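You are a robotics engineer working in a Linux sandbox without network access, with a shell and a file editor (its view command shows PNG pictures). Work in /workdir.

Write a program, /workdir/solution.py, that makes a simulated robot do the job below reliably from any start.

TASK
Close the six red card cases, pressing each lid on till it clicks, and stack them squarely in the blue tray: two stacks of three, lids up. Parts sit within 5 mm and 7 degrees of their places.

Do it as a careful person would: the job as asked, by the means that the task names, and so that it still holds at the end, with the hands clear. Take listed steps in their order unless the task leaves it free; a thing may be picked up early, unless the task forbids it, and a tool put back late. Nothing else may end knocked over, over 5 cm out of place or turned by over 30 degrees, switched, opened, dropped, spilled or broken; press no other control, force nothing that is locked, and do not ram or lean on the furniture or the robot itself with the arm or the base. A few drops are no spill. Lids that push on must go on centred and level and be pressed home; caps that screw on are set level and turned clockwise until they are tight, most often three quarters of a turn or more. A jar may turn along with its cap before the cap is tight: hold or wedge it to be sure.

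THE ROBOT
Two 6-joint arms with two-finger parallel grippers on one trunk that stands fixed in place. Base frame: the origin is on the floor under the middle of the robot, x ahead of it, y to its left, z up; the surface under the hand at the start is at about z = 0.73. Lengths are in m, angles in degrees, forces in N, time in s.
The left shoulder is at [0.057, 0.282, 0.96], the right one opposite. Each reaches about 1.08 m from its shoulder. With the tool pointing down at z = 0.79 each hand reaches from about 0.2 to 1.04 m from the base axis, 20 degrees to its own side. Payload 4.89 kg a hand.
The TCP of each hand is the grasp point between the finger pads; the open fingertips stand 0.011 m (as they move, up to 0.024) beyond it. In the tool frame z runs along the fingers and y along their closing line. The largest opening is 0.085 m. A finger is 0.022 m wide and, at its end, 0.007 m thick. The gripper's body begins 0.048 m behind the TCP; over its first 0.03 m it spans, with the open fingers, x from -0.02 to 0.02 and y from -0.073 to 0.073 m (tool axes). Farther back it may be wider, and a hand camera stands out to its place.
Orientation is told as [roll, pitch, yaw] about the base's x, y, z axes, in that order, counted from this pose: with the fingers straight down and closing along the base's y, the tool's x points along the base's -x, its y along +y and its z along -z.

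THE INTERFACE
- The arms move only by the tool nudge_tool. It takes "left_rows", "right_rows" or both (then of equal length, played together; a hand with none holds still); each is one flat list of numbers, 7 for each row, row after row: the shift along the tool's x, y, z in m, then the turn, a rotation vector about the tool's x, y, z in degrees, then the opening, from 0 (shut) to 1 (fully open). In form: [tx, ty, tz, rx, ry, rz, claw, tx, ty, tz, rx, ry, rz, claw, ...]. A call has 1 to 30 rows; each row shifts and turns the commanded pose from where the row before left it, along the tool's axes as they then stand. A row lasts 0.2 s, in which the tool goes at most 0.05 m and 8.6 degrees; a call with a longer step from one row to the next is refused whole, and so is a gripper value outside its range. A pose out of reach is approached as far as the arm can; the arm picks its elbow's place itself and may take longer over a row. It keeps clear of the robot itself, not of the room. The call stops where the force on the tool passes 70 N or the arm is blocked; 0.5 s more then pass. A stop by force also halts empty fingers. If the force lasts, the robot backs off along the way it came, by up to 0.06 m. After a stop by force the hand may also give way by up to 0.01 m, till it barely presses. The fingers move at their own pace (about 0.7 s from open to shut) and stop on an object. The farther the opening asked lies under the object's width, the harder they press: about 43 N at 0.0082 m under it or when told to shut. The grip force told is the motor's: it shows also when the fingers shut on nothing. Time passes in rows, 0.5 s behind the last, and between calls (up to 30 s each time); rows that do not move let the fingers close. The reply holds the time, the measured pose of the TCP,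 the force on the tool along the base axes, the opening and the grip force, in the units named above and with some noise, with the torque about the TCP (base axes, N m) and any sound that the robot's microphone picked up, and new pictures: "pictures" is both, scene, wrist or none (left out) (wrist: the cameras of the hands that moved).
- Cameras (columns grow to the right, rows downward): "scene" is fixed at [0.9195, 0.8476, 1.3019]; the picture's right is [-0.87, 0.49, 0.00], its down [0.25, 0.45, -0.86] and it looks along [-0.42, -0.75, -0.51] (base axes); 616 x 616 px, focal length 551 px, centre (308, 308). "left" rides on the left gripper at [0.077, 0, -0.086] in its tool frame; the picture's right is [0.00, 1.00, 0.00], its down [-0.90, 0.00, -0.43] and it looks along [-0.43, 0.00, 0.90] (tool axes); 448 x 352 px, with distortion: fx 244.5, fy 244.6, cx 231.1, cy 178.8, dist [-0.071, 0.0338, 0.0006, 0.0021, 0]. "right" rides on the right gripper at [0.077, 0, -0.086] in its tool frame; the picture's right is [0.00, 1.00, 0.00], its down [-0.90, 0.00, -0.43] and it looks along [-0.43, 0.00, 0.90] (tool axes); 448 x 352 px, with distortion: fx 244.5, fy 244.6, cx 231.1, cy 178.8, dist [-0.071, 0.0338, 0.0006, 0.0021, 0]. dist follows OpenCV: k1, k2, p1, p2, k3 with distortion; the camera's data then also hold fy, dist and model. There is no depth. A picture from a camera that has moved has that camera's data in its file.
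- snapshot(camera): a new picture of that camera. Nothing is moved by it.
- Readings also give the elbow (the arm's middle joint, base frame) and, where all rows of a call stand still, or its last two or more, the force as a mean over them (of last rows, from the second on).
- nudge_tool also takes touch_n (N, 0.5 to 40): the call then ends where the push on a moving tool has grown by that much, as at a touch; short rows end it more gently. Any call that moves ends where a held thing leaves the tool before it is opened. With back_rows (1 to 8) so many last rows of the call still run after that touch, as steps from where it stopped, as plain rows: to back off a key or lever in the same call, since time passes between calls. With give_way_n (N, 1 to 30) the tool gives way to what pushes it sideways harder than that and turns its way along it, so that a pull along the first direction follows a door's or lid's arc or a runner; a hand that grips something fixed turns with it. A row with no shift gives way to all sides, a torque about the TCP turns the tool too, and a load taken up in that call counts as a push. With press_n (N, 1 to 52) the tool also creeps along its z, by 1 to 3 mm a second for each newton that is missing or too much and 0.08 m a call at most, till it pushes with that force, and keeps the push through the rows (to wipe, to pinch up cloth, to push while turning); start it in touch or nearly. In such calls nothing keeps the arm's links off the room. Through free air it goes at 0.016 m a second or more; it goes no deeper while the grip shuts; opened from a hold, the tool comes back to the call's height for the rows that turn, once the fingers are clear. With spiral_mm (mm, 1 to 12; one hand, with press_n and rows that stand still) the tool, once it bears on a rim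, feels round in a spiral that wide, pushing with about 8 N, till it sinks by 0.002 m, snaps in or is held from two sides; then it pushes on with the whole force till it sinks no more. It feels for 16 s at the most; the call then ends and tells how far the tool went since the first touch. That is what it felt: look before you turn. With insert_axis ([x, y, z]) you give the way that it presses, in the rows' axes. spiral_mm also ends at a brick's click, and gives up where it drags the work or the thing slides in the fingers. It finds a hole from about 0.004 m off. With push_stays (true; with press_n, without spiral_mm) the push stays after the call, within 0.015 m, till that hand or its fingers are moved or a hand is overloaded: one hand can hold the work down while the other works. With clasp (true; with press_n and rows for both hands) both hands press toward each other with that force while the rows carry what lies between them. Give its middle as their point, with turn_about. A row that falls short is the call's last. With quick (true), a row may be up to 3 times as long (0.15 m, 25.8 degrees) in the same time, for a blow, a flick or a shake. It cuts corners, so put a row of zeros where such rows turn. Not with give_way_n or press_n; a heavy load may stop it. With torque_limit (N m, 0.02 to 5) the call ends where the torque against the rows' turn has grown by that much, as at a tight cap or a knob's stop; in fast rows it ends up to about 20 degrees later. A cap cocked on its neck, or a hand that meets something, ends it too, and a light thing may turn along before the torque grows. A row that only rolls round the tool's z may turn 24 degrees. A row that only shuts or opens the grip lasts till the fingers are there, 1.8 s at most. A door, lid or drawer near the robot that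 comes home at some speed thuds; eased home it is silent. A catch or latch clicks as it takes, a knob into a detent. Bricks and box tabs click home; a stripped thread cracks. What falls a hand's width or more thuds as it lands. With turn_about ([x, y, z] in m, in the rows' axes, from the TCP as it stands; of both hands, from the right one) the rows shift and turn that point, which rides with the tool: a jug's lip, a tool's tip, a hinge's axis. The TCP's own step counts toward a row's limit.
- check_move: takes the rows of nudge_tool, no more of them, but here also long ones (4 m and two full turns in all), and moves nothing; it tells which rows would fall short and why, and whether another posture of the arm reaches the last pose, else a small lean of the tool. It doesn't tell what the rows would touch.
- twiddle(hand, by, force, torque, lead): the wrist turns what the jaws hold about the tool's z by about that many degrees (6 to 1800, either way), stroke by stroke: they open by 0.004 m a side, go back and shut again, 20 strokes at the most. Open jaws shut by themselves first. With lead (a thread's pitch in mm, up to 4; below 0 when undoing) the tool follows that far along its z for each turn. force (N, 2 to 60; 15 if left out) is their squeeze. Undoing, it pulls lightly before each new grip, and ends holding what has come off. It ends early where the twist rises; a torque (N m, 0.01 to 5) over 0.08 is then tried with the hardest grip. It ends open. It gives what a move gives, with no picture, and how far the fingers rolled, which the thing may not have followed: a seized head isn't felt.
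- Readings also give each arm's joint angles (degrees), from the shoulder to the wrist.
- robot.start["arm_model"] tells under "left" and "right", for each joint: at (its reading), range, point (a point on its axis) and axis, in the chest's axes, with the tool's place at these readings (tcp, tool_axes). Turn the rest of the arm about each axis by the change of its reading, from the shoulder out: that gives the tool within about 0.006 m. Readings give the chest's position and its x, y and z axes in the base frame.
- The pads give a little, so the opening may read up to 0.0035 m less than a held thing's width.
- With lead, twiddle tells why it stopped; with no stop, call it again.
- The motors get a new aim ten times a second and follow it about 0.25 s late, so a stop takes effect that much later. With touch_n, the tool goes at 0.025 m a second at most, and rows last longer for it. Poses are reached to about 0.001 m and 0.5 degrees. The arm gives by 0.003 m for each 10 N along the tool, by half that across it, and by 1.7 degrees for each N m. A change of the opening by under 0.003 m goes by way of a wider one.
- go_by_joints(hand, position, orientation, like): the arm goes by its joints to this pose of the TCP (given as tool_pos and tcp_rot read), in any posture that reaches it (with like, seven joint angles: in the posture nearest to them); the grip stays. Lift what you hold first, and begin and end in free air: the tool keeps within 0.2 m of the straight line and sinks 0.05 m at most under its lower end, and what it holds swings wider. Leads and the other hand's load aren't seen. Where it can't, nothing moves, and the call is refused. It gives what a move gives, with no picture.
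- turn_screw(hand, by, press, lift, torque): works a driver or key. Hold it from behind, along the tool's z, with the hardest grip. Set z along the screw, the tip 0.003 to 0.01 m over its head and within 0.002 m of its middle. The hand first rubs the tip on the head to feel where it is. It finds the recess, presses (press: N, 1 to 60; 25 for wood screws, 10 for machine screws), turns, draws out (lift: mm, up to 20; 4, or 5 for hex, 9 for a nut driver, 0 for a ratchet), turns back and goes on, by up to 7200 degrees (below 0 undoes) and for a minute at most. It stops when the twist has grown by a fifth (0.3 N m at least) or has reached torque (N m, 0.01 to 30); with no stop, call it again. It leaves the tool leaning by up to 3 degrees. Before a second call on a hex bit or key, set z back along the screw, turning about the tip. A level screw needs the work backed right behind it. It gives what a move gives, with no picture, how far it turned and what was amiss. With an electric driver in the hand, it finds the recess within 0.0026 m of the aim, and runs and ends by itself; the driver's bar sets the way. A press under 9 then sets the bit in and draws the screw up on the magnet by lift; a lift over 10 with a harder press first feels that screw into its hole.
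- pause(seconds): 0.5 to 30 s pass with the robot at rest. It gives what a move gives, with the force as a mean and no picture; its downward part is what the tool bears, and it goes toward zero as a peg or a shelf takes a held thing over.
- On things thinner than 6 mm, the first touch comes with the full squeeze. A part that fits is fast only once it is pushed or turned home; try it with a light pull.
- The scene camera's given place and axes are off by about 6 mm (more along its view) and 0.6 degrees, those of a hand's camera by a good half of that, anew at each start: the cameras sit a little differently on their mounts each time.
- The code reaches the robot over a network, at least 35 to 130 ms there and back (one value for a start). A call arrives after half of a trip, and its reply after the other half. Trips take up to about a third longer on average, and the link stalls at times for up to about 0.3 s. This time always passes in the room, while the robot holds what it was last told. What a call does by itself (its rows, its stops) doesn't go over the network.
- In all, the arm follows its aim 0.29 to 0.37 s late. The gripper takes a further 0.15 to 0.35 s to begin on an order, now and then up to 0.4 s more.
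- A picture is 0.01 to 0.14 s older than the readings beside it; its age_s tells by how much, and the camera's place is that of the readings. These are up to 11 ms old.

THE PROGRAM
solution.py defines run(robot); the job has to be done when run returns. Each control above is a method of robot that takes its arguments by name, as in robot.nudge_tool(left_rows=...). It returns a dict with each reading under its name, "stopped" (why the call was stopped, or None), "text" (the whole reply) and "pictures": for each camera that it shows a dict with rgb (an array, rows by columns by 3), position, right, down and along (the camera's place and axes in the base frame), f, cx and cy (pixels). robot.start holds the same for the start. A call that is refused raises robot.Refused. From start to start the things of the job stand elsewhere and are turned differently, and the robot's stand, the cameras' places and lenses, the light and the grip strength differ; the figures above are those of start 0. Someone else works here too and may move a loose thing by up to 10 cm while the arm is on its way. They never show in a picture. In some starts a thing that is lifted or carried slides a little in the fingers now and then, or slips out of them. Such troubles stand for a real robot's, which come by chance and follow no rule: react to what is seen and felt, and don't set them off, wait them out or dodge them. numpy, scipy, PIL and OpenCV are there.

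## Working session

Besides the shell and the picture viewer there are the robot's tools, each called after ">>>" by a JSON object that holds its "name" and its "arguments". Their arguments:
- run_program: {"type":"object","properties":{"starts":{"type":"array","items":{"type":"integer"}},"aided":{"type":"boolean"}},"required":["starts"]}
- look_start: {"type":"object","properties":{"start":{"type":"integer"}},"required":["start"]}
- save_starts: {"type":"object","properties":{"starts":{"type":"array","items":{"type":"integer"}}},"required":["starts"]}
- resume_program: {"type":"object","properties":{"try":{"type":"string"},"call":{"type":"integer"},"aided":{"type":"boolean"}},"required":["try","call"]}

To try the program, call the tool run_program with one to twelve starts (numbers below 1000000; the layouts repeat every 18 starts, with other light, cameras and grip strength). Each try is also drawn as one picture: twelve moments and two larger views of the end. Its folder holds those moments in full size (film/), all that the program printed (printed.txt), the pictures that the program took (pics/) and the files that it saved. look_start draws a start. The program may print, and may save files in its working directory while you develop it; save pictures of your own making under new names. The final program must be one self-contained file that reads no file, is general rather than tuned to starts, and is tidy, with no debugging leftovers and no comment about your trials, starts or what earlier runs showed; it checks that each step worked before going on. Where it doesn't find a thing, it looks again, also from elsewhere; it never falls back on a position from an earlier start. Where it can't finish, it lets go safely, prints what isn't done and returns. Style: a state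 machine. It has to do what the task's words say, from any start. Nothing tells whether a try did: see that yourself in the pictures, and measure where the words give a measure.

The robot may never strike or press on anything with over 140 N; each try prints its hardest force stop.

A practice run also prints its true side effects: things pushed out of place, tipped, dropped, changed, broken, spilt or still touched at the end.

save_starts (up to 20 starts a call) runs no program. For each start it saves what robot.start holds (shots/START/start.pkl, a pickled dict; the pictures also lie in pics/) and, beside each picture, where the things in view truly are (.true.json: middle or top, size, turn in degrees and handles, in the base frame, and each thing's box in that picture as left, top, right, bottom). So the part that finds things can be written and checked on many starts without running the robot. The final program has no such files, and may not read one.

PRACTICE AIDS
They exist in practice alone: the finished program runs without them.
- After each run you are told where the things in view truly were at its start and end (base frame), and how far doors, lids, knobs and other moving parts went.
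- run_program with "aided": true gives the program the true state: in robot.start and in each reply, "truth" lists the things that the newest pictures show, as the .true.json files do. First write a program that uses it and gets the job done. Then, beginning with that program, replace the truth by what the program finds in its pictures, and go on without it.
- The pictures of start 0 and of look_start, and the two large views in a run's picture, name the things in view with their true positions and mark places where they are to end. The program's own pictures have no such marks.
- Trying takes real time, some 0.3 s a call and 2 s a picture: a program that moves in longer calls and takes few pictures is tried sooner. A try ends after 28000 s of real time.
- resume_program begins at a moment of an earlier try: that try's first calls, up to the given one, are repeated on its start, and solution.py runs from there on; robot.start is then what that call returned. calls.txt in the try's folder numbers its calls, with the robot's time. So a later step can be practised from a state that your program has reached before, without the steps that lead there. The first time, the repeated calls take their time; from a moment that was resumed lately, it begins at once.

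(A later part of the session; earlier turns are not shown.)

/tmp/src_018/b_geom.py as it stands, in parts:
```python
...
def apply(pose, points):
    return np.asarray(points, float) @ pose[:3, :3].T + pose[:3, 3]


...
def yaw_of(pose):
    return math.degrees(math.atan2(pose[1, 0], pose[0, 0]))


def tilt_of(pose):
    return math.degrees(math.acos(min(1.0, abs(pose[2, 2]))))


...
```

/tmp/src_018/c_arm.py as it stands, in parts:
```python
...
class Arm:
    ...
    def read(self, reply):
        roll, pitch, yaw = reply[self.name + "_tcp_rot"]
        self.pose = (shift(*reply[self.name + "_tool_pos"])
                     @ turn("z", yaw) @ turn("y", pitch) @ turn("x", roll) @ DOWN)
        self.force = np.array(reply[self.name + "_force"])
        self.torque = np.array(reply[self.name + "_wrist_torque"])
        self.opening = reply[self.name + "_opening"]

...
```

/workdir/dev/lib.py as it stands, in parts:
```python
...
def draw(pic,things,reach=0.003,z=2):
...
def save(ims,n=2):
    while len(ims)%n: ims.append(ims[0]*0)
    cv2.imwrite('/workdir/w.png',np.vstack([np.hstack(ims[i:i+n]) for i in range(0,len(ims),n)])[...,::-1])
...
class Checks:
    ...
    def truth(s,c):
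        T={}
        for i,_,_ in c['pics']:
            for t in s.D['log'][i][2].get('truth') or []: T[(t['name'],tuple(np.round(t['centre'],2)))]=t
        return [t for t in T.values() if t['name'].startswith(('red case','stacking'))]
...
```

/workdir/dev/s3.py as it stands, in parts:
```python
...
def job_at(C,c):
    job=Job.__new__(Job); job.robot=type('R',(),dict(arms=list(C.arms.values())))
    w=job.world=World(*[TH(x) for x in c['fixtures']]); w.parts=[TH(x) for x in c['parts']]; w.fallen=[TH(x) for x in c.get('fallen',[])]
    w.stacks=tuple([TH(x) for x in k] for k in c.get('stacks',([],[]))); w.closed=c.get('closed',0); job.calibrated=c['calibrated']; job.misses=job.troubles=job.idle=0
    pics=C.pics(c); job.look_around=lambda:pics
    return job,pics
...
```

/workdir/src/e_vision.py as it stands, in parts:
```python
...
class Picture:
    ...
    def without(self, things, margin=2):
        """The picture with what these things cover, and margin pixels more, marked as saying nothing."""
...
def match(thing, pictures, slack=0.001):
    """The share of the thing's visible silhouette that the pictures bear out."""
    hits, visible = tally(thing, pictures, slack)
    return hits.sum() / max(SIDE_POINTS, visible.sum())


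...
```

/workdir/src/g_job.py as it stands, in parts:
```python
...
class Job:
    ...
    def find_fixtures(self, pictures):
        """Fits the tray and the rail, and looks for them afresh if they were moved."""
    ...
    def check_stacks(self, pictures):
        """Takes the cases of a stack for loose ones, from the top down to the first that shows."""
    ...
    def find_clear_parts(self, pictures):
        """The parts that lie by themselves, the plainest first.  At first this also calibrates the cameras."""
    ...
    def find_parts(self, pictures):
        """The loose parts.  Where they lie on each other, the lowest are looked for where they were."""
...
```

```bash
cd /workdir; cat dev/sh.sh dev/logs.sh; ls /tmp/l*.txt; sh dev/sh.sh 119 280 420 200 | head -70
```

```text
awk -v a=$2 -v b=$3 '{n=($1==">>")?$2:$1} n>=a && n<=b' /tmp/l$1.txt | sed 's/changed by as much as was asked/TOUCH/; s/  */ /g; s/<genexpr>.//; s/recover.empty_hands.put_[a-z_]*/rec/' | cut -c1-${4:-150}
# logs.sh PATTERN : replays tries two at a time; per-call logs to /tmp/lNN.txt, checks to chk.pkl
cd /workdir; export OMP_NUM_THREADS=1
for p in "$@"; do ls -d runs/$p; done | sed 's/runs.//' | xargs -P2 -I{} timeout 900 python3 dev/c1.py {}
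/tmp/l100.txt
/tmp/l102.txt
/tmp/l103.txt
/tmp/l104.txt
/tmp/l107.txt
/tmp/l109.txt
/tmp/l110.txt
/tmp/l113.txt
/tmp/l114.txt
/tmp/l116.txt
/tmp/l119.txt
/tmp/l123.txt
/tmp/l124.txt
/tmp/l54.txt
/tmp/l55.txt
/tmp/l64.txt
/tmp/l67.txt
/tmp/l72.txt
/tmp/l73.txt
/tmp/l74.txt
/tmp/l75.txt
/tmp/l76.txt
/tmp/l77.txt
/tmp/l78.txt
/tmp/l79.txt
/tmp/l80.txt
/tmp/l83.txt
/tmp/l87.txt
/tmp/l88.txt
/tmp/l99.txt
280 survey/look_around/look_with_both l 6 t 484.9 [ 728.5 170.0 1039.3] err [-0.0 0.2 0.3] F [-0.4 0.3 0.2] T [0.02, 0.03, 0.01] 0.0849 
281 survey/look_around/look_with_both/look pic left
282 survey/look_around/look_with_both l 6 t 486.8 [ 621.4 76.6 1041.6] err [ 0.5 -2.2 0.4] F [-0.3 0.3 -0.2] T [0.0, 0.01, 0.0] 0.0849 
283 survey/look_around/look_with_both/look pic left
284 survey/look_around/look_with_both l 13 t 490.2 [763.4 34.3 942.4] err [-1.0 1.1 -0.5] F [0.0 0.0 0.1] T [-0.02, 0.0, 0.01] 0.0849 
284 survey/look_around/look_with_both r 13 t 490.2 [ 537.9 -191.9 942.2] err [-0.3 1.2 -0.7] F [ 0.0 -0.4 0.1] T [0.01, 0.04, -0.01] 0.0852 
285 survey/look_around/look_with_both/look pic left
286 survey/look_around/look_with_both/look pic right
287 survey/look_around/look_with_both l 7 t 492.5 [881.6 203.2 948.2] err [0.1 1.9 2.1] F [-0.2 -0.1 -1.0] T [0.0, -0.04, -0.07] 0.0849 
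287 survey/look_around/look_with_both r 7 t 492.5 [695.7 -36.8 942.0] err [ 2.0 0.7 -0.9] F [-0.4 -1.0 -0.6] T [0.0, 0.02, 0.01] 0.0852 
288 survey/look_around/look_with_both/look pic left
289 survey/look_around/look_with_both/look pic right
290 survey/look_around/look_with_both l 26 t 498.6 [909.8 202.0 938.6] err [-0.2 -0.0 -0.7] F [-1.1 0.1 0.1] T [-0.01, 0.0, 0.02] 0.0849 
290 survey/look_around/look_with_both r 26 t 498.6 [ 530.9 -197.8 942.1] err [-2.6 -0.1 -0.8] F [-0.4 0.2 -0.4] T [0.01, 0.0, 0.01] 0.0852 
291 survey/look_around/look_with_both/look pic left
292 survey/look_around/look_with_both/look pic right
293 survey/look_around/look_with_both l 8 t 501.0 [761.2 29.6 942.7] err [ 1.4 1.0 -0.2] F [-0.5 0.4 0.7] T [0.04, 0.01, 0.03] 0.0849 
293 survey/look_around/look_with_both r 8 t 501.0 [ 364.9 -369.6 942.6] err [ 1.0 -2.1 -0.3] F [ 0.0 -0.2 0.3] T [0.0, 0.0, 0.01] 0.0852 
294 survey/look_around/look_with_both/look pic left
295 survey/look_around/look_with_both/look pic right
 >> 295 SURVEY: the parts that show do not add up to six cases
296 survey/look_around/look_with_both l 13 t 516.4 [ 906.3 338.8 1033.1] err [-0.2 -1.1 -1.4] F [ 0.2 -0.5 0.0] T [-0.04, 0.01, 0.0] 0.0849 
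296 survey/look_around/look_with_both r 13 t 516.4 [ 585.2 -108.0 1017.3] err [-1.1 2.1 0.1] F [-0.1 -0.1 -0.3] T [-0.01, 0.01, 0.02] 0.0852 
297 survey/look_around/look_with_both/look pic left
298 survey/look_around/look_with_both/look pic right
299 survey/look_around/look_with_both l 6 t 518.5 [ 790.1 243.1 1038.9] err [1.7 0.4 1.7] F [ 0.7 0.0 -0.2] T [-0.02, -0.02, -0.01] 0.0849 
299 survey/look_around/look_with_both r 6 t 518.5 [ 463.8 -226.1 1017.7] err [ 1.9 -1.3 -0.9] F [ 0.3 -0.3 0.0] T [0.0, 0.04, -0.01] 0.0852 
300 survey/look_around/look_with_both/look pic left
301 survey/look_around/look_with_both/look pic right
302 survey/look_around/look_with_both l 6 t 520.5 [ 674.0 150.3 1039.7] err [-1.7 -0.0 -0.0] F [-0.4 -0.8 0.6] T [0.02, 0.0, -0.01] 0.0849 
303 survey/look_around/look_with_both/look pic left
304 survey/look_around/look_with_both l 13 t 523.8 [828.8 124.9 942.7] err [-0.1 -0.6 -0.2] F [-0.4 -0.4 0.6] T [-0.01, 0.0, 0.01] 0.0849 
304 survey/look_around/look_with_both r 13 t 523.8 [ 601.4 -101.5 943.2] err [-1.2 -0.7 0.3] F [-0.5 0.5 0.0] T [0.0, -0.02, 0.01] 0.0852 
305 survey/look_around/look_with_both/look pic left
306 survey/look_around/look_with_both/look pic right
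307 survey/look_around/look_with_both l 7 t 526.0 [926.8 292.6 946.3] err [ 2.2 -0.2 0.1] F [ 0.2 -0.2 0.9] T [-0.03, -0.01, 0.01] 0.0849 
307 survey/look_around/look_with_both r 7 t 526.0 [740.9 45.0 949.2] err [-0.5 1.6 1.2] F [-0.4 -0.3 0.7] T [0.0, -0.05, -0.01] 0.0852 
308 survey/look_around/look_with_both/look pic left
309 survey/look_around/look_with_both/look pic right
310 survey/look_around/look_with_both l 29 t 532.7 [972.5 291.9 938.0] err [-1.7 -0.3 -0.7] F [-0.4 -0.4 0.3] T [-0.01, -0.02, -0.02] 0.0849 
310 survey/look_around/look_with_both r 29 t 532.7 [ 598.4 -105.8 942.3] err [ 0.4 -0.3 -0.6] F [-0.3 0.6 0.2] T [-0.05, -0.02, 0.01] 0.0852 
311 survey/look_around/look_with_both/look pic left
312 survey/look_around/look_with_both/look pic right
313 survey/look_around/look_with_both l 8 t 535.1 [824.6 121.8 942.9] err [0.4 1.0 0.0] F [ 0.8 -0.6 -0.1] T [0.0, 0.02, -0.01] 0.0849 
313 survey/look_around/look_with_both r 8 t 535.1 [ 426.6 -275.6 941.8] err [-1.7 -0.4 -1.1] F [ 0.0 -0.4 -0.7] T [0.02, 0.02, 0.02] 0.0852 
314 survey/look_around/look_with_both/look pic left
315 survey/look_around/look_with_both/look pic right
316 pick/hover/park r 16 t 559.0 [ 451.2 -419.0 1001.6] err [1.2 1.0 1.6] F [-0.3 -0.5 0.0] T [-0.02, -0.02, 0.03] 0.0852 
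317 pick/hover/travel l 11 t 561.9 [ 628.5 -201.7 829.9] err [-1.1 -2.2 0.3] F [-0.4 0.4 0.8] T [-0.04, 0.01, -0.01] 0.0849 
318 pick/hover/look pic left
319 pick/straddle/settle l 2 t 563.0 [ 630.0 -198.8 810.0] err [ 0.2 0.3 -0.6] F [0.9 0.0 0.1] T [0.0, 0.0, 0.02] 0.0849 
320 pick/straddle/feel l 18 t 567.2 [ 631.3 -198.7 781.9] err [ 1.5 0.4 -0.7] F [-0.4 0.0 -0.3] T [0.0, 0.02, -0.01] 0.0849 
321 pick/take/grip l 1 t 569.3 [ 631.2 -198.8 782.2] err [0.3 0.0 0.1] F [-0.5 0.3 -0.8] T [0.0, -0.01, -0.04] 0.0803 
322 pick l 2 t 570.3 [ 629.5 -199.2 829.8] err [-1.6 -0.4 0.6] F [ 1.0 0.5 -0.7] T [-0.01, -0.03, 0.01] 0.0803 
323 move/put_down/put_down/lower l 4 t 571.8 [ 541.6 -109.4 812.9] err [-0.1 2.4 0.7] F [0.2 0.3 0.1] T [-0.03, 0.03, 0.01] 0.0803 
324 move/put_down/put_down/lower/settle l 2 t 572.8 [ 543.0 -111.1 785.9] err [ 1.3 0.7 -0.3] F [-0.6 -0.1 -0.1] T [0.0, -0.02, 0.01] 0.0803 
325 move/put_down/put_down/lower/settle l 2 t 573.9 [ 542.2 -113.2 787.1] err [ 0.5 -1.4 0.9] F [ 0.6 0.1 -1.3] T [0.02, 0.02, 0.01] 0.0803 
326 move/put_down/put_down/lower/settle l 2 t 574.9 [ 541.6 -111.6 786.1] err [-0.1 0.2 -0.1] F [ 0.6 -0.1 0.5] T [0.01, 0.0, -0.01] 0.0803 
327 move/put_down/put_down/lower/feel l 21 t 579.6 [ 541.6 -113.1 759.6] err [-0.1 -1.3 6.4] F [ 0.1 -0.6 0.7] T [-0.02, -0.06, 0.0] 0.0803 21 (left): TOUCH; 
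328 move/put_down/put_down/let_go/release/grip l 1 t 580.8 [ 541.5 -113.1 759.6] err [-0.1 0.0 0.0] F [-0.4 0.1 -0.1] T [0.0, 0.04, 0.02] 0.0851 
329 move/put_down/put_down/let_go l 2 t 581.9 [ 540.8 -111.0 806.8] err [-0.7 2.1 0.2] F [ 0.1 1.0 -0.7] T [0.01, -0.02, 0.01] 0.0851 
330 pick/hover/travel l 13 t 589.7 [ 633.4 -200.2 805.6] err [ 1.7 -0.4 -0.2] F [-0.7 0.3 0.5] T [0.0, -0.01, -0.01] 0.0851 
331 pick/hover/look pic left
332 pick/straddle/settle l 2 t 590.8 [ 633.1 -199.9 786.0] err [ 0.1 -0.9 -0.7] F [0.6 0.2 0.7] T [-0.02, -0.03, -0.01] 0.0851 
333 pick/straddle/settle l 2 t 591.9 [ 633.2 -200.2 787.3] err [ 0.2 -1.2 0.6] F [ 0.7 -0.2 -0.2] T [0.02, 0.01, -0.01] 0.0851 
334 pick/straddle/settle l 2 t 592.9 [ 632.6 -198.3 787.0] err [-0.4 0.7 0.3] F [-0.3 -0.1 -0.5] T [0.0, -0.02, -0.02] 0.0851 
335 pick/straddle/feel l 18 t 597.1 [ 631.9 -198.5 758.0] err [-0.3 0.8 -0.7] F [ 0.3 0.6 -0.9] T [0.02, 0.0, 0.0] 0.0851 
336 pick/take/grip l 1 t 599.0 [ 631.9 -198.7 760.2] err [-0.1 -0.0 2.0] F [1.5 0.2 4.0] T [-0.14, -0.19, 0.02] 0.0745 
337 pick l 2 t 600.0 [ 632.6 -200.4 807.0] err [ 0.6 -1.7 1.8] F [0.4 0.0 0.3] T [-0.01, 0.0, 0.0] 0.0745 
338 move/put_down/put_down/lower l 2 t 601.1 [ 654.1 -226.4 811.7] err [-1.1 -1.3 -2.3] F [0.6 0.0 0.0] T [-0.02, -0.01, -0.01] 0.0745 
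```

```bash
cd /workdir; sh dev/sh.sh 119 338 385 200 | grep -v "settle\|pic "; grep ">>" /tmp/l119.txt; cat dev/lib.py; cat dev/c1.py
```

```text
338 move/put_down/put_down/lower l 2 t 601.1 [ 654.1 -226.4 811.7] err [-1.1 -1.3 -2.3] F [0.6 0.0 0.0] T [-0.02, -0.01, -0.01] 0.0745 
341 move/put_down/put_down/lower/feel l 21 t 608.0 [ 655.2 -224.8 760.3] err [0.0 0.3 5.3] F [-1.6 1.6 7.1] T [-0.08, 0.2, -0.04] 0.0745 
342 move/put_down/put_down/lower l 2 t 609.0 [ 654.7 -223.6 814.8] err [-0.5 1.5 0.8] F [-0.3 0.2 0.3] T [-0.02, 0.04, 0.01] 0.0745 
343 move/put_down/put_down/lower l 13 t 612.4 [879.0 257.8 813.2] err [ 0.5 -0.8 -0.8] F [-0.1 0.3 0.6] T [0.0, 0.02, -0.01] 0.0745 
346 move/put_down/put_down/lower/feel l 21 t 618.6 [878.5 259.6 766.6] err [-0.0 1.0 11.6] F [-0.4 0.3 0.3] T [-0.06, 0.05, -0.06] 0.0745 18 (left): TOUCH; 
347 move/put_down/put_down/let_go/release/grip l 1 t 619.9 [878.5 259.5 766.6] err [ 0.0 -0.1 0.0] F [-0.2 0.2 0.4] T [-0.01, -0.04, -0.03] 0.085 
348 move/put_down/put_down/let_go l 2 t 621.0 [878.7 259.8 812.8] err [ 0.2 0.3 -0.8] F [-0.1 0.4 -0.6] T [-0.01, 0.0, 0.01] 0.085 
349 pick/hover/travel l 24 t 628.8 [850.6 231.2 809.7] err [-1.0 -0.5 0.8] F [ 0.3 -0.1 -0.5] T [-0.01, -0.01, -0.02] 0.085 
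352 pick/straddle/feel l 18 t 634.2 [850.4 232.6 761.5] err [ 0.2 -0.2 -0.4] F [-0.9 -0.6 0.4] T [0.0, -0.02, 0.0] 0.085 
353 pick/take/grip l 1 t 636.0 [850.4 232.3 763.2] err [ 0.1 -0.3 1.6] F [-0.6 0.1 3.4] T [-0.04, 0.0, 0.0] 0.0743 
354 pick l 2 t 637.1 [850.5 233.0 808.4] err [ 0.2 0.4 -0.2] F [ 0.0 -0.7 -0.5] T [-0.02, 0.01, -0.01] 0.0743 
355 hand_over/travel l 19 t 642.0 [711.8 -19.2 898.8] err [ 0.5 -0.7 -1.2] F [-0.3 -0.1 0.5] T [-0.01, 0.04, 0.02] 0.0743 
356 hand_over/travel r 13 t 645.2 [ 767.9 -118.3 892.3] err [-0.6 -1.7 0.3] F [0.3 0.4 0.7] T [-0.03, -0.03, -0.03] 0.0852 
357 hand_over r 3 t 646.5 [748.3 -81.9 880.5] err [ 0.6 -1.0 0.6] F [-0.4 0.8 0.4] T [-0.04, 0.0, -0.02] 0.0852 
361 hand_over/straddle/feel r 18 t 652.9 [726.3 -45.1 863.1] err [-0.4 1.8 0.2] F [-0.6 -0.3 -1.0] T [0.01, -0.02, 0.0] 0.0852 
362 hand_over/take/grip r 1 t 654.7 [727.0 -45.2 863.1] err [0.6 0.3 0.0] F [0.7 0.9 0.7] T [0.12, 0.05, 0.29] 0.0793 
363 hand_over/release/grip l 1 t 656.0 [711.6 -18.8 898.5] err [-0.1 0.2 -0.6] F [ 0.7 0.4 -1.0] T [-0.01, 0.02, 0.04] 0.0851 
364 hand_over l 2 t 657.0 [672.3 49.1 921.3] err [-0.6 1.2 1.7] F [-0.2 1.0 0.1] T [-0.02, 0.02, 0.02] 0.0851 
365 hand_over/park l 12 t 660.1 [449.0 418.7 998.6] err [-1.0 -1.3 -1.4] F [-0.6 -0.6 0.0] T [0.01, -0.01, -0.01] 0.0851 
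366 move/put_down/put_down/lower r 11 t 663.2 [ 653.6 -194.0 808.1] err [ 0.9 0.4 -1.7] F [-0.4 0.1 0.4] T [0.02, 0.01, -0.01] 0.0793 
369 move/put_down/put_down/lower/feel r 21 t 669.3 [ 651.2 -195.3 762.4] err [-1.5 -0.9 11.6] F [ 0.2 -0.2 0.4] T [-0.04, -0.03, 0.0] 0.0793 17 (right): TOUCH; 
370 move/put_down/put_down/let_go/release/grip r 1 t 670.5 [ 651.6 -194.3 762.5] err [0.4 1.0 0.1] F [0.4 0.9 0.8] T [0.01, -0.01, 0.02] 0.0852 
371 move/put_down/put_down/let_go r 2 t 671.6 [ 651.1 -195.5 808.7] err [-0.4 -1.0 -0.8] F [-1.4 -0.1 -0.5] T [0.02, -0.01, -0.02] 0.0852 
372 pick/hover/park r 8 t 677.1 [ 449.4 -418.2 1000.0] err [-0.6 1.8 0.0] F [ 0.0 0.0 -0.2] T [-0.01, 0.03, 0.01] 0.0852 
373 pick/hover/travel l 19 t 681.5 [ 444.6 -283.1 828.9] err [-1.2 0.3 0.3] F [ 0.2 -0.7 0.3] T [-0.01, -0.04, 0.02] 0.0851 
378 pick/straddle/feel l 18 t 689.1 [ 445.0 -284.3 783.1] err [-1.2 -0.5 1.5] F [-0.5 0.6 1.7] T [0.03, -0.05, 0.01] 0.0851 18 (left): TOUCH; 
379 pick/take/grip l 1 t 691.3 [ 444.8 -285.3 793.4] err [-0.2 -1.0 10.3] F [-3.2 1.3 20.6] T [0.48, -0.44, 0.08] 0.0565 
 >> 379 PICK: the fingers did not close on the lid
380 recover/empty_hands/grip l 1 t 694.6 [ 445.1 -284.6 793.9] err [ 0.1 -0.3 10.8] F [-0.7 0.6 -0.6] T [-0.03, 0.0, -0.02] 0.072 
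381 recover/empty_hands l 2 t 695.6 [ 424.8 -284.5 827.9] err [ 2.2 1.8 -10.6] F [0.3 0.4 0.4] T [0.01, -0.01, -0.03] 0.072 
382 survey/look_around/look_with_both l 19 t 700.1 [ 875.3 254.4 1035.0] err [-0.6 -2.2 -1.5] F [-0.4 -0.1 0.1] T [0.01, -0.01, -0.01] 0.0853 
382 survey/look_around/look_with_both r 19 t 700.1 [ 545.3 -199.5 1021.4] err [-0.9 -0.5 1.5] F [-0.1 -0.3 -0.2] T [0.03, -0.01, 0.02] 0.0852 
385 survey/look_around/look_with_both l 6 t 702.1 [ 762.1 164.0 1040.1] err [1.0 2.8 1.1] F [-0.4 0.8 -0.1] T [-0.03, -0.04, -0.01] 0.0853 
385 survey/look_around/look_with_both r 6 t 702.1 [ 422.1 -307.2 1020.5] err [ 2.7 1.1 -1.8] F [ 0.9 -0.1 0.0] T [0.01, 0.0, 0.0] 0.0852 
   >> 42 CLOSE: practice perch
   >> 80 CLOSE: practice perch
   >> 152 CLOSE: the lid is no longer held as it was taken
   >> 200 CLOSE: the lid is no longer held as it was taken
   >> 250 CLOSE: practice perch
   >> 276 SURVEY: the parts that show do not add up to six cases
   >> 295 SURVEY: the parts that show do not add up to six cases
   >> 379 PICK: the fingers did not close on the lid
   >> 404 PICK: the lid is not where it was
   >> 488 CLOSE: practice perch
   >> 567 CLOSE: the base is not where it was
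   >> 594 SURVEY: the parts that show do not add up to six cases
   >> 614 SURVEY: the parts that show do not add up to six cases
   >> 709 PICK: the upturned lid is not where it was
   >> 749 PICK: the upturned lid slipped out of the right hand
   >> END End()
import glob,pickle,sys
src=''.join(open(f).read() for f in sorted(glob.glob('/workdir/src/*.py')))
exec(compile(src,'all','exec'))
RUNS=[18,19,20,21,22,23,24,26]
def load(r,pre='007'):
    D=pickle.load(open(f'/workdir/runs/{pre}_start{r}/log.pkl','rb'))
    arms={n:Arm(n,D['start']) for n in('left','right')}
    pics=[Picture(l['pic'],arms[l['hand']]) for l in D['log']]
    truth={}
    for l in D['log']:
        for t in l['truth']: truth[(t['name'],tuple(np.round(t['centre'],2)))]=t
    return D,arms,pics,list(truth.values())
def true_kind(t):
    if 'tray' in t['name']: return TRAY
    if 'base' in t['name']: return BASE
    if 'lid' in t['name']: return UPTURNED if t['tilt']>90 else LID
def nearest(truth,th):
    c=apply(th.pose,[0,0,th.kind.height/2])
    t=min([t for t in truth if true_kind(t)],key=lambda t:np.linalg.norm(c-t['centre']))
    return t,(c-t['centre'])*1000,wrap(yaw_of(th.pose)-t['yaw'],180)
def draw(pic,things,reach=0.003,z=2):
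    im=cv2.resize(np.uint8(np.clip(255*(np.clip(pic.rgb,0,255)/255)**0.6,0,255)),None,fx=z,fy=z,interpolation=cv2.INTER_CUBIC)
    for th in things:
        pts=pic.outline(th)[0]
        for q in pic.project(apply(th.pose,pts)):
            if abs(q).max()<2000: cv2.circle(im,tuple(np.int32(np.round(((q+.5)*z-.5)*16))),10,(255,255,0),-1,cv2.LINE_AA,4)
        e=pic.edges(th,reach)
        if len(e.points):
            m=e.misfit()[0]; px=pic.project(apply(th.pose,e.points))-m[:,None]*e.normals
            for q in px: cv2.circle(im,tuple(np.int32(np.round(((q+.5)*z-.5)*16))),12,(0,255,255),-1,cv2.LINE_AA,4)
    return im
def save(ims,n=2):
    while len(ims)%n: ims.append(ims[0]*0)
    cv2.imwrite('/workdir/w.png',np.vstack([np.hstack(ims[i:i+n]) for i in range(0,len(ims),n)])[...,::-1])
KINDS={k.name:k for k in(BASE,LID,UPTURNED,CASE,STACKED)}
class Run:
    def __init__(s,run):
        s.D=pickle.load(open(f'/workdir/runs/{run}/rec.pkl','rb')); s.ctx=pickle.load(open(f'/workdir/runs/{run}/ctx.pkl','rb'))
        s.c={c['i']:c for c in s.ctx if 'cam' in c}; s.arms={n:Arm(n,s.D['start']) for n in('left','right')}
    def pic(s,i,mount=True):
        c=s.c[i]; p=s.D['log'][i][2]['pictures'][c['cam']]; arm=s.arms[c['cam']]
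        if mount: arm.mount=c['mount']
        return Picture(dict(p,rgb=cv2.imdecode(p['rgb'],1)),arm)
    def parts(s,i): return [Thing(KINDS[k],p.copy()) for k,p in s.c[i]['parts']]
    def true(s,i): return [Thing(true_kind(t),flat_pose(*t['centre'][:2],t['centre'][2]-true_kind(t).height/2,t['yaw'])) for t in s.c[i]['truth'] if true_kind(t)]
def surveys(runs=None):
    """yields name, arms, 8 pictures, truth, close pictures [(pic,truth)]"""
    for r in RUNS:
        if runs and f'007_start{r}' not in runs: continue
        D,arms,pics,truth=load(r); yield f'007_{r}',arms,pics[:8],truth,[(p,l['truth']) for p,l in zip(pics[8:],D['log'][8:])]
    for d in sorted(glob.glob('/workdir/runs/*/ctx.pkl')):
        run=d.split('/')[-2]
        if runs and run not in runs: continue
        R=Run(run); ids=[i for i,c in R.c.items() if c['where'].startswith('survey')]
        for k in range(0,len(ids)-7,8):
            for a in R.arms.values(): a.mount=np.eye(4)
            truth={}
            for i in ids[k:k+8]:
                for t in R.c[i]['truth']: truth[(t['name'],tuple(np.round(t['centre'],2)))]=t
            end=ids[k+8] if k+8<len(ids) else 1e9
            yield f'{run}_{k//8}',R.arms,[R.pic(i,False) for i in ids[k:k+8]],list(truth.values()),[(R.pic(i,False),c['truth']) for i,c in R.c.items() if ids[k]<i<end and c['where'].startswith('pick')]
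KINDS.update({k.name:k for k in(TRAY,RAIL)})
class Checks:
    def __init__(s,run):
        s.run=run; s.D=pickle.load(open(f'/workdir/runs/{run}/rec.pkl','rb')); s.all=pickle.load(open(f'/workdir/runs/{run}/chk.pkl','rb')); s.arms={n:Arm(n,s.D['start']) for n in('left','right')}
    def pics(s,c,mount=True):
        out=[]
        for n,a in s.arms.items(): a.mount=c['mounts'][n] if mount else np.eye(4)
        for i,h,clear in c['pics']:
            p=s.D['log'][i][2]['pictures'][h]; q=Picture(dict(p,rgb=cv2.imdecode(p['rgb'],1)),s.arms[h]); q.clear=np.float32(np.unpackbits(clear).reshape(q.clear.shape)); q.i=i; out.append(q)
        return out
    def truth(s,c):
        T={}
        for i,_,_ in c['pics']:
            for t in s.D['log'][i][2].get('truth') or []: T[(t['name'],tuple(np.round(t['centre'],2)))]=t
        return [t for t in T.values() if t['name'].startswith(('red case','stacking'))]
def TH(x): return Thing(KINDS[x[0]],x[1].copy())
def all_checks(pat='0*'): return [Checks(d.split('/')[-2]) for d in sorted(glob.glob(f'/workdir/runs/{pat}/chk.pkl'))]
# replay runs with their own code; keep every close check and every survey with its pictures and the truth.  RUN[:last call]
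import sys; sys.path.insert(0,'/workdir/dev')
from rp import *
import numpy as np, pickle, re
np.set_printoptions(precision=1,suppress=True,linewidth=200,floatmode='fixed')
for spec in sys.argv[1:]:
    run,_,stop=spec.partition(':')
    LOG=open(f"/tmp/l{run.split('start')[1]}.txt",'w',buffering=1); G=setup(run); out=[]; last={}; truth={}
    def hook(i,name,kw,rep):
        if name=='snapshot': last['i']=i; print(i,where(),'pic',kw['camera'],file=LOG)
        else:
            for a in job.robot.arms:
                if a.name+'_rows' in kw:
                    p=np.array(rep[a.name+'_tool_pos'])*1000
                    print(i,where(),a.name[0],len(kw[a.name+'_rows'])//7,'t',rep['time'],p,'err',p-a.aim[:3,3]*1000,'F',np.array(rep[a.name+'_force']),'T',[round(x,2) for x in rep[a.name+'_wrist_torque']],rep[a.name+'_opening'],re.sub('stopped in row|the commanded.*| hand|the force on the tool','',rep['stopped'] or '')[:60],*[l for l in rep['text'].split('\n') if l.startswith('heard')],file=LOG)
        if stop and i>int(stop): raise End
    P=G['Picture']; init=P.__init__
    def pinit(s,shot,arm): init(s,shot,arm); s.i=last['i']
    P.__init__=pinit
    J=G['Job']
    def things(L): return [(t.kind.name,t.pose.copy()) for t in L]
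    def state(s): return dict(mounts={x.name:x.mount.copy() for x in s.robot.arms},parts=things(s.world.parts),stacked=things(s.world.stacked),stacks=[things(k) for k in s.world.stacks],
        fallen=things(getattr(s.world,'fallen',[])),closed=getattr(s.world,'closed',0),fixtures=things([s.world.tray,s.world.rail]),loads=things([l.part for l in s.loads.values()]))
    def wrapm(name,desc):
        f=getattr(J,name)
        def g(s,*a):
            rec=dict(what=name,where=where(),ok=False,**state(s),**desc(s,*a)); out.append(rec)
            try: r=f(s,*a); rec['ok']=True
            finally: rec['after']={k:v for k,v in desc(s,*a).items() if k!='pics'}
            return r
        setattr(J,name,g)
    pics=lambda L:[(p.i,p.arm.name,np.packbits(p.clear>0)) for p in L]
    wrapm('confirm',lambda s,t,L,*a:dict(thing=things([t])[0],pics=pics(L)))
    wrapm('look_in_hand',lambda s,arm,p:dict(thing=things([s.loads[arm].part])[0],pics=pics([p] if not isinstance(p,list) else p)))
    wrapm('find_fixtures',lambda s,L:dict(pics=pics(L),calibrated=s.calibrated))
    link=Replay(run,hook); job=J(link); G['print']=lambda *a:print('   >>',link.i-1,*a,file=LOG)
    try: job.run()
    except (End,AssertionError) as e: print('   >> END',repr(e),file=LOG)
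    pickle.dump(out,open(f'/workdir/runs/{run}/chk.pkl','wb'))
```

```bash
sleep 560; tail -n 30 /tmp/b_*.txt
```

```text
==> /tmp/b_r.txt <==
016_start107 506 r MISS bcccll [0, 1] 9s [('base', [656, 18, 776], 0), ('lid', [656, 18, 778], 0)] 

==> /tmp/b_t16.txt <==
0 of 24

==> /tmp/b_t18.txt <==
```

```bash
sleep 420; tail -n 30 /tmp/b_*.txt
```

```text
==> /tmp/b_r.txt <==
     upturned lid at [ 490.7 -281.4  753.0] e [-26.3   3.6 -20.0] yaw -87 tilt 0/16
     lid at [ 651.2 -193.7  753.1] e [111.2 -81.7   0.1] yaw 1 tilt 0/0
     base at [ 531.8 -312.9  756.0] e [-44.2  65.1   3.0] yaw 1 tilt 0/0
018_start119 407 r ok bbbbbblllllu [0, 0] 9s [('lid', [517, -285, 773], 16)] 
     lid at [ 649.4 -194.7  756.9] e [109.4 -82.7   3.9] yaw 1 tilt 2/0
     base at [ 532.1 -312.7  756.2] e [-43.9  65.3   3.2] yaw 0 tilt 2/0
     lid at [ 517.2 -286.1  786.3] e [ 0.2 -1.1 13.3] yaw 1 tilt 3/16
018_start119 495 r ok bbbbbcllluu [0, 0] 8s [('base', [539, -115, 775], 180)] 
     base at [ 539.6 -112.9  753.0] e [  0.6   2.1 -22.0] yaw 90 tilt 0/180
     lid at [ 538.5 -116.5  780.2] e [-1.5 -4.5 27.2] yaw 90 tilt 1/0
018_start124 286 r ok bbbcccllu [0, 0] 9s [('lid', [851, 367, 775], 0)] 
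     lid at [ 850.8  386.1  757.4] e [ -0.2  19.1 -17.6] yaw 5 tilt 21/0
     base at [ 874.3  344.3  746.4] e [ 21.3 -22.7  -6.6] yaw -89 tilt 11/0
018_start124 341 r ok bbbccclll [0, 0] 12s [('lid', [851, 367, 775], 0), ('lid', [759, 66, 775], 0)] 
     base at [ 954.6  365.0  753.0] e [101.6  -2.0   0.0] yaw 5 tilt 0/0
     lid at [ 850.7  386.7  757.4] e [ -0.3  19.7 -17.6] yaw 3 tilt 21/0
     lid at [ 871.8  338.4  769.4] e [ 20.8 -28.6  -5.6] yaw -1 tilt 37/0
018_start124 497 r MISS bcclu [1, 1] 11s [('base', [761, 68, 778], 0), ('lid', [845, 368, 775], 0), ('lid', [761, 68, 781], 0)] 
     upturned lid at [ 844.0  388.7  760.0] e [ -1.0  20.7 -15.0] yaw -1 tilt 21/0
     lid at [ 853.7  367.7  744.7] e [  8.7  -0.3 -30.3] yaw 90 tilt 9/0
018_start124 582 r ok bu [2, 3] 6s [('lid', [845, 368, 775], 0)] 
     upturned lid at [ 844.0  387.6  760.0] e [ -1.0  19.6 -15.0] yaw -0 tilt 21/0
     base at [ 853.6  367.7  745.2] e [ 0.6  0.7 -7.8] yaw -0 tilt 8/0
018_start124 603 r ok bl [2, 3] 7s [('lid', [845, 368, 775], 0)] 
     base at [ 845.3  386.9  759.5] e [-7.7 19.9  6.5] yaw -86 tilt 21/0
     lid at [ 860.6  352.9  763.7] e [ 15.6 -15.1 -11.3] yaw 21 tilt 16/0
018_start124 624 r ok bl [2, 3] 6s [('lid', [845, 368, 775], 0)] 
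     base at [ 874.3  344.7  750.2] e [ 21.3 -22.3  -2.8] yaw -89 tilt 3/0
     lid at [ 846.9  383.6  774.4] e [ 1.9 15.6 -0.6] yaw -1 tilt 5/0
10 of 65

==> /tmp/b_s3.txt <==
017_start113 4 ok bbbbbblllluu [0, 0] 11s  
017_start113 369 ok  [3, 3] 1s  
017_start114 4 ok bbbbbblllluu [0, 0] 9s  
017_start114 51 ok bbbbbblllluu [0, 0] 6s  
017_start116 4 ok bbbbbblllluu [0, 0] 6s  
017_start116 418 ok  [3, 3] 1s  
017_start119 4 ok bbbbbblllluu [0, 0] 6s  
017_start119 398 ok c [2, 3] 1s  
017_start123 4 ok bbbbbblllluu [0, 0] 6s  
017_start123 107 ok bbbbbcllluu [0, 0] 5s  
017_start123 468 ok  [3, 3] 1s  
017_start124 4 ok bbbbbblllluu [0, 0] 11s  
017_start124 397 ok  [3, 3] 1s  

==> /tmp/b_t16.txt <==
0 of 24

==> /tmp/b_t18.txt <==
0 of 37
```

```bash
head -n 14 /tmp/b_r.txt; cd /workdir; grep ">>" /tmp/l124.txt; cat /tmp/dbg5.py
```

```text
016_start107 506 r MISS bcccll [0, 1] 9s [('base', [656, 18, 776], 0), ('lid', [656, 18, 778], 0)] 
018_start119 383 r ok bbbbbblllluu [0, 0] 9s [('lid', [517, -285, 773], 16)] 
     base at [ 564.8 -367.5  753.1] e [-11.2  10.5   0.1] yaw -0 tilt 0/0
     upturned lid at [ 490.7 -281.4  753.0] e [-26.3   3.6 -20.0] yaw -87 tilt 0/16
     lid at [ 651.2 -193.7  753.1] e [111.2 -81.7   0.1] yaw 1 tilt 0/0
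     base at [ 531.8 -312.9  756.0] e [-44.2  65.1   3.0] yaw 1 tilt 0/0
018_start119 407 r ok bbbbbblllllu [0, 0] 9s [('lid', [517, -285, 773], 16)] 
     lid at [ 649.4 -194.7  756.9] e [109.4 -82.7   3.9] yaw 1 tilt 2/0
     base at [ 532.1 -312.7  756.2] e [-43.9  65.3   3.2] yaw 0 tilt 2/0
     lid at [ 517.2 -286.1  786.3] e [ 0.2 -1.1 13.3] yaw 1 tilt 3/16
018_start119 495 r ok bbbbbcllluu [0, 0] 8s [('base', [539, -115, 775], 180)] 
     base at [ 539.6 -112.9  753.0] e [  0.6   2.1 -22.0] yaw 90 tilt 0/180
     lid at [ 538.5 -116.5  780.2] e [-1.5 -4.5 27.2] yaw 90 tilt 1/0
018_start124 286 r ok bbbcccllu [0, 0] 9s [('lid', [851, 367, 775], 0)] 
   >> 123 CLOSE: practice perch
   >> 151 SURVEY: the parts that show do not add up to six cases
   >> 183 PICK: a finger comes down on something
   >> 205 SURVEY: the parts that show do not add up to six cases
   >> 226 SURVEY: the parts that show do not add up to six cases
   >> 283 PICK: a finger comes down on something
   >> 333 CLOSE: practice perch
   >> 490 STACK: practice perch
   >> 644 Not done: 1 cases are not stacked, and 1 of them are not closed.
import sys
src5=open('/workdir/dev/s5.py').read()
a,b=src5.split("n=bad_n=0")
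exec(a)
s=open('/workdir/src/e_vision.py').read(); f=s[s.index('def find_topmost'):s.index('def is_red')]
f=f.replace("        if match(option, views) > 0.35","        print('  opt',start[:3,3]*1000,f'yaw {yaw_of(start):.0f} g0 {gain(Thing(LID,start),remains):.0f}',apply(option.pose,[0,0,.011])*1000,f'yaw {yaw_of(option.pose):.0f} tilt {tilt_of(option.pose):.0f} match {match(option,views):.2f} sup {support(option,rims):.0f} gain {gain(option,remains):.0f}')\n        if match(option, views) > 0.35",1)
f=f.replace("    return resting if","    print(' best',apply(best.pose,[0,0,.011])*1000,gain(best,remains),'resting',apply(resting.pose,[0,0,.011])*1000,tilt_of(resting.pose),gain(resting,remains))\n    return resting if")
f=f.replace('    starts = [hint','    print("found",[(h.pose[:3,3]*1000,round(yaw_of(h.pose))) for h in hints[-5:]])\n    starts = [hint')
exec(f)
exec("n=bad_n=0"+b)
```

```bash
cd /workdir; export OMP_NUM_THREADS=1; cat > /tmp/q1.py <<'EOF'
import sys
exec(open('/workdir/dev/s3.py').read().split("if __name__")[0])
C=Checks(sys.argv[1]); c=[c for c in C.all if c['what']=='find_fixtures' and c['pics'][0][0]==int(sys.argv[2])][0]
job,pics=job_at(C,c)
def show(n,L):
    print(n)
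    for p in L: print('   ',p.kind.name,apply(p.pose,[0,0,.011])*1000,f'yaw {yaw_of(p.pose):.0f} tilt {tilt_of(p.pose):.0f} m {match(p,pics):.2f}')
show('prior',job.world.parts); show('fallen',job.world.fallen)
job.find_fixtures(pics); job.check_stacks(pics); v=[p.without(job.world.stacked) for p in pics]
show('clear',job.find_clear_parts(v))
P=job.find_parts(v); show('found',P)
for t in C.truth(c): print(t['name'],np.array(t['centre'])*1000,t['yaw'],t['tilt'])
if len(sys.argv)>3: save([draw(pics[int(k)],P) for k in sys.argv[3:]],2)
EOF
python /tmp/q1.py 018_start124 286 > /tmp/o1.txt 2>&1 & python /tmp/q1.py 018_start119 383 > /tmp/o2.txt 2>&1; wait; cat /tmp/o1.txt /tmp/o2.txt
```

```text
prior
    base [ 966.2  205.2  753.0] yaw 88 tilt 0 m 0.92
    base [ 942.3 -356.0  753.0] yaw 92 tilt 0 m 0.94
    lid [ 852.5  207.9  753.0] yaw 92 tilt 0 m 0.88
    case [ 870.4 -201.2  753.0] yaw 112 tilt 0 m 0.83
    case [ 740.2 -358.1  753.0] yaw 87 tilt 0 m 0.99
    case [ 741.4  209.6  753.0] yaw 93 tilt 0 m 0.92
    upturned lid [ 954.6  364.8  753.0] yaw 92 tilt 0 m 0.74
    lid [ 849.4  388.8  758.0] yaw -3 tilt 21 m 0.17
    lid [ 850.1  350.3  775.0] yaw 177 tilt 0 m 0.29
fallen
clear
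    base [ 942.4 -355.7  753.0] yaw 92 tilt 0 m 0.94
    lid [ 740.1 -358.0  753.0] yaw 87 tilt 0 m 0.93
    base [ 966.4  205.1  753.0] yaw 88 tilt 0 m 0.92
    lid [ 870.3 -200.0  753.0] yaw 112 tilt 0 m 0.90
    lid [ 852.8  207.9  753.0] yaw 92 tilt 0 m 0.89
    lid [ 741.1  209.7  753.0] yaw 93 tilt 0 m 0.85
    upturned lid [ 954.6  365.0  753.0] yaw 92 tilt 0 m 0.74
found
    base [ 966.4  205.1  753.1] yaw 88 tilt 0 m 0.92
    base [ 942.4 -355.7  753.0] yaw 92 tilt 0 m 0.94
    lid [ 852.9  208.0  753.0] yaw 92 tilt 0 m 0.89
    lid [ 869.9 -200.4  753.0] yaw 112 tilt 0 m 0.89
    lid [ 740.1 -357.8  752.9] yaw 87 tilt 0 m 0.92
    lid [ 740.9  209.7  753.1] yaw 93 tilt 0 m 0.86
    upturned lid [ 954.6  365.0  753.0] yaw 92 tilt 0 m 0.74
    lid [ 850.8  386.1  757.4] yaw 2 tilt 21 m 0.28
    base [ 874.3  344.3  746.4] yaw -2 tilt 11 m 0.34
red case base [ 741.0  210.0  753.0] -87.0 0
red case base [ 853.0  367.0  753.0] 87.0 0
red case base [ 966.0  205.0  753.0] -92.0 0
red case base [ 740.0 -359.0  753.0] -93.0 0
red case base [ 870.0 -201.0  753.0] 112.0 0
red case base [ 942.0 -357.0  753.0] -88.0 0
red case lid [ 851.0  367.0  775.0] -3.0 0
red case lid [ 853.0  208.0  753.0] 92.0 0
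red case lid [ 955.0  365.0  753.0] -88.0 180
red case lid [ 740.0 -359.0  756.0] -93.0 0
red case lid [ 741.0  210.0  756.0] -87.0 0
red case lid [ 870.0 -201.0  756.0] -68.0 0
stacking tray [ 898.0    5.0  749.0] -90.0 0
prior
    lid [ 667.7   54.9  753.0] yaw 147 tilt 0 m 0.88
    base [ 769.6  179.2  753.0] yaw 128 tilt 0 m 0.86
    base [ 1004.9   221.5   753.0] yaw 42 tilt 0 m 0.93
    upturned lid [ 1083.4   139.1   753.0] yaw 47 tilt 0 m 0.88
    lid [ 891.9  108.9  753.0] yaw 47 tilt 0 m 0.92
    base [ 970.5   26.2  753.0] yaw 43 tilt 0 m 0.92
    base [ 411.5 -211.4  753.0] yaw 42 tilt 0 m 0.94
    base [ 565.2 -363.6  753.0] yaw 47 tilt 0 m 0.08
    upturned lid [ 491.4 -291.4  753.0] yaw 42 tilt 0 m 0.00
    lid [ 475.8 -308.6  766.0] yaw 132 tilt 20 m 0.03
    lid [ 541.3 -111.3  753.0] yaw 135 tilt 0 m 0.55
    lid [ 653.0 -194.7  753.0] yaw 135 tilt 0 m 0.49
fallen
clear
    base [ 411.2 -211.2  753.0] yaw 42 tilt 0 m 0.93
    base [ 1005.1   221.7   753.0] yaw 42 tilt 0 m 0.93
    lid [ 891.9  109.2  753.0] yaw 47 tilt 0 m 0.93
    base [ 970.4   26.5  753.0] yaw 43 tilt 0 m 0.92
    base [ 769.6  179.8  753.0] yaw 128 tilt 0 m 0.91
    lid [ 668.1   55.4  753.0] yaw 147 tilt 0 m 0.90
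    upturned lid [ 1083.7   139.5   753.0] yaw 47 tilt 0 m 0.89
    lid [ 539.5 -112.6  753.0] yaw 135 tilt 0 m 0.86
    lid [ 649.1 -194.2  757.0] yaw 136 tilt 2 m 0.78
    base [ 574.7 -378.7  753.0] yaw 40 tilt 0 m 0.57
found
    lid [ 668.1   55.4  752.9] yaw 147 tilt 0 m 0.90
    base [ 769.6  179.8  753.1] yaw 128 tilt 0 m 0.91
    base [ 1005.1   221.7   753.0] yaw 42 tilt 0 m 0.93
    upturned lid [ 1083.7   139.5   753.0] yaw 47 tilt 0 m 0.89
    lid [ 891.9  109.2  752.9] yaw 47 tilt 0 m 0.93
    base [ 970.4   26.5  753.1] yaw 43 tilt 0 m 0.91
    base [ 411.2 -211.2  753.0] yaw 42 tilt 0 m 0.94
    base [ 564.8 -367.5  753.1] yaw 40 tilt 0 m 0.38
    upturned lid [ 490.7 -281.4  753.0] yaw 35 tilt 0 m 0.11
    lid [ 539.6 -112.7  753.0] yaw 135 tilt 0 m 0.86
    lid [ 651.2 -193.7  753.1] yaw 136 tilt 0 m 0.60
    base [ 531.8 -312.9  756.0] yaw 41 tilt 0 m 0.42
red case base [ 769.0  179.0  753.0] 128.0 0
red case base [ 1004.0   222.0   753.0] 42.0 0
red case base [ 969.0   27.0  753.0] -137.0 0
red case base [ 412.0 -210.0  753.0] -138.0 0
red case base [ 650.0 -193.0  753.0] 136.0 180
red case base [ 576.0 -378.0  753.0] -140.0 0
red case lid [ 517.0 -285.0  773.0] -58.0 16
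red case lid [ 892.0  109.0  753.0] 47.0 0
red case lid [ 1083.0   140.0   753.0] -133.0 180
red case lid [ 540.0 -112.0  753.0] -45.0 0
red case lid [ 532.0 -311.0  753.0] -140.0 180
red case lid [ 668.0   56.0  753.0] 147.0 0
stacking tray [780.0 -66.0 749.0] -135.0 0
```

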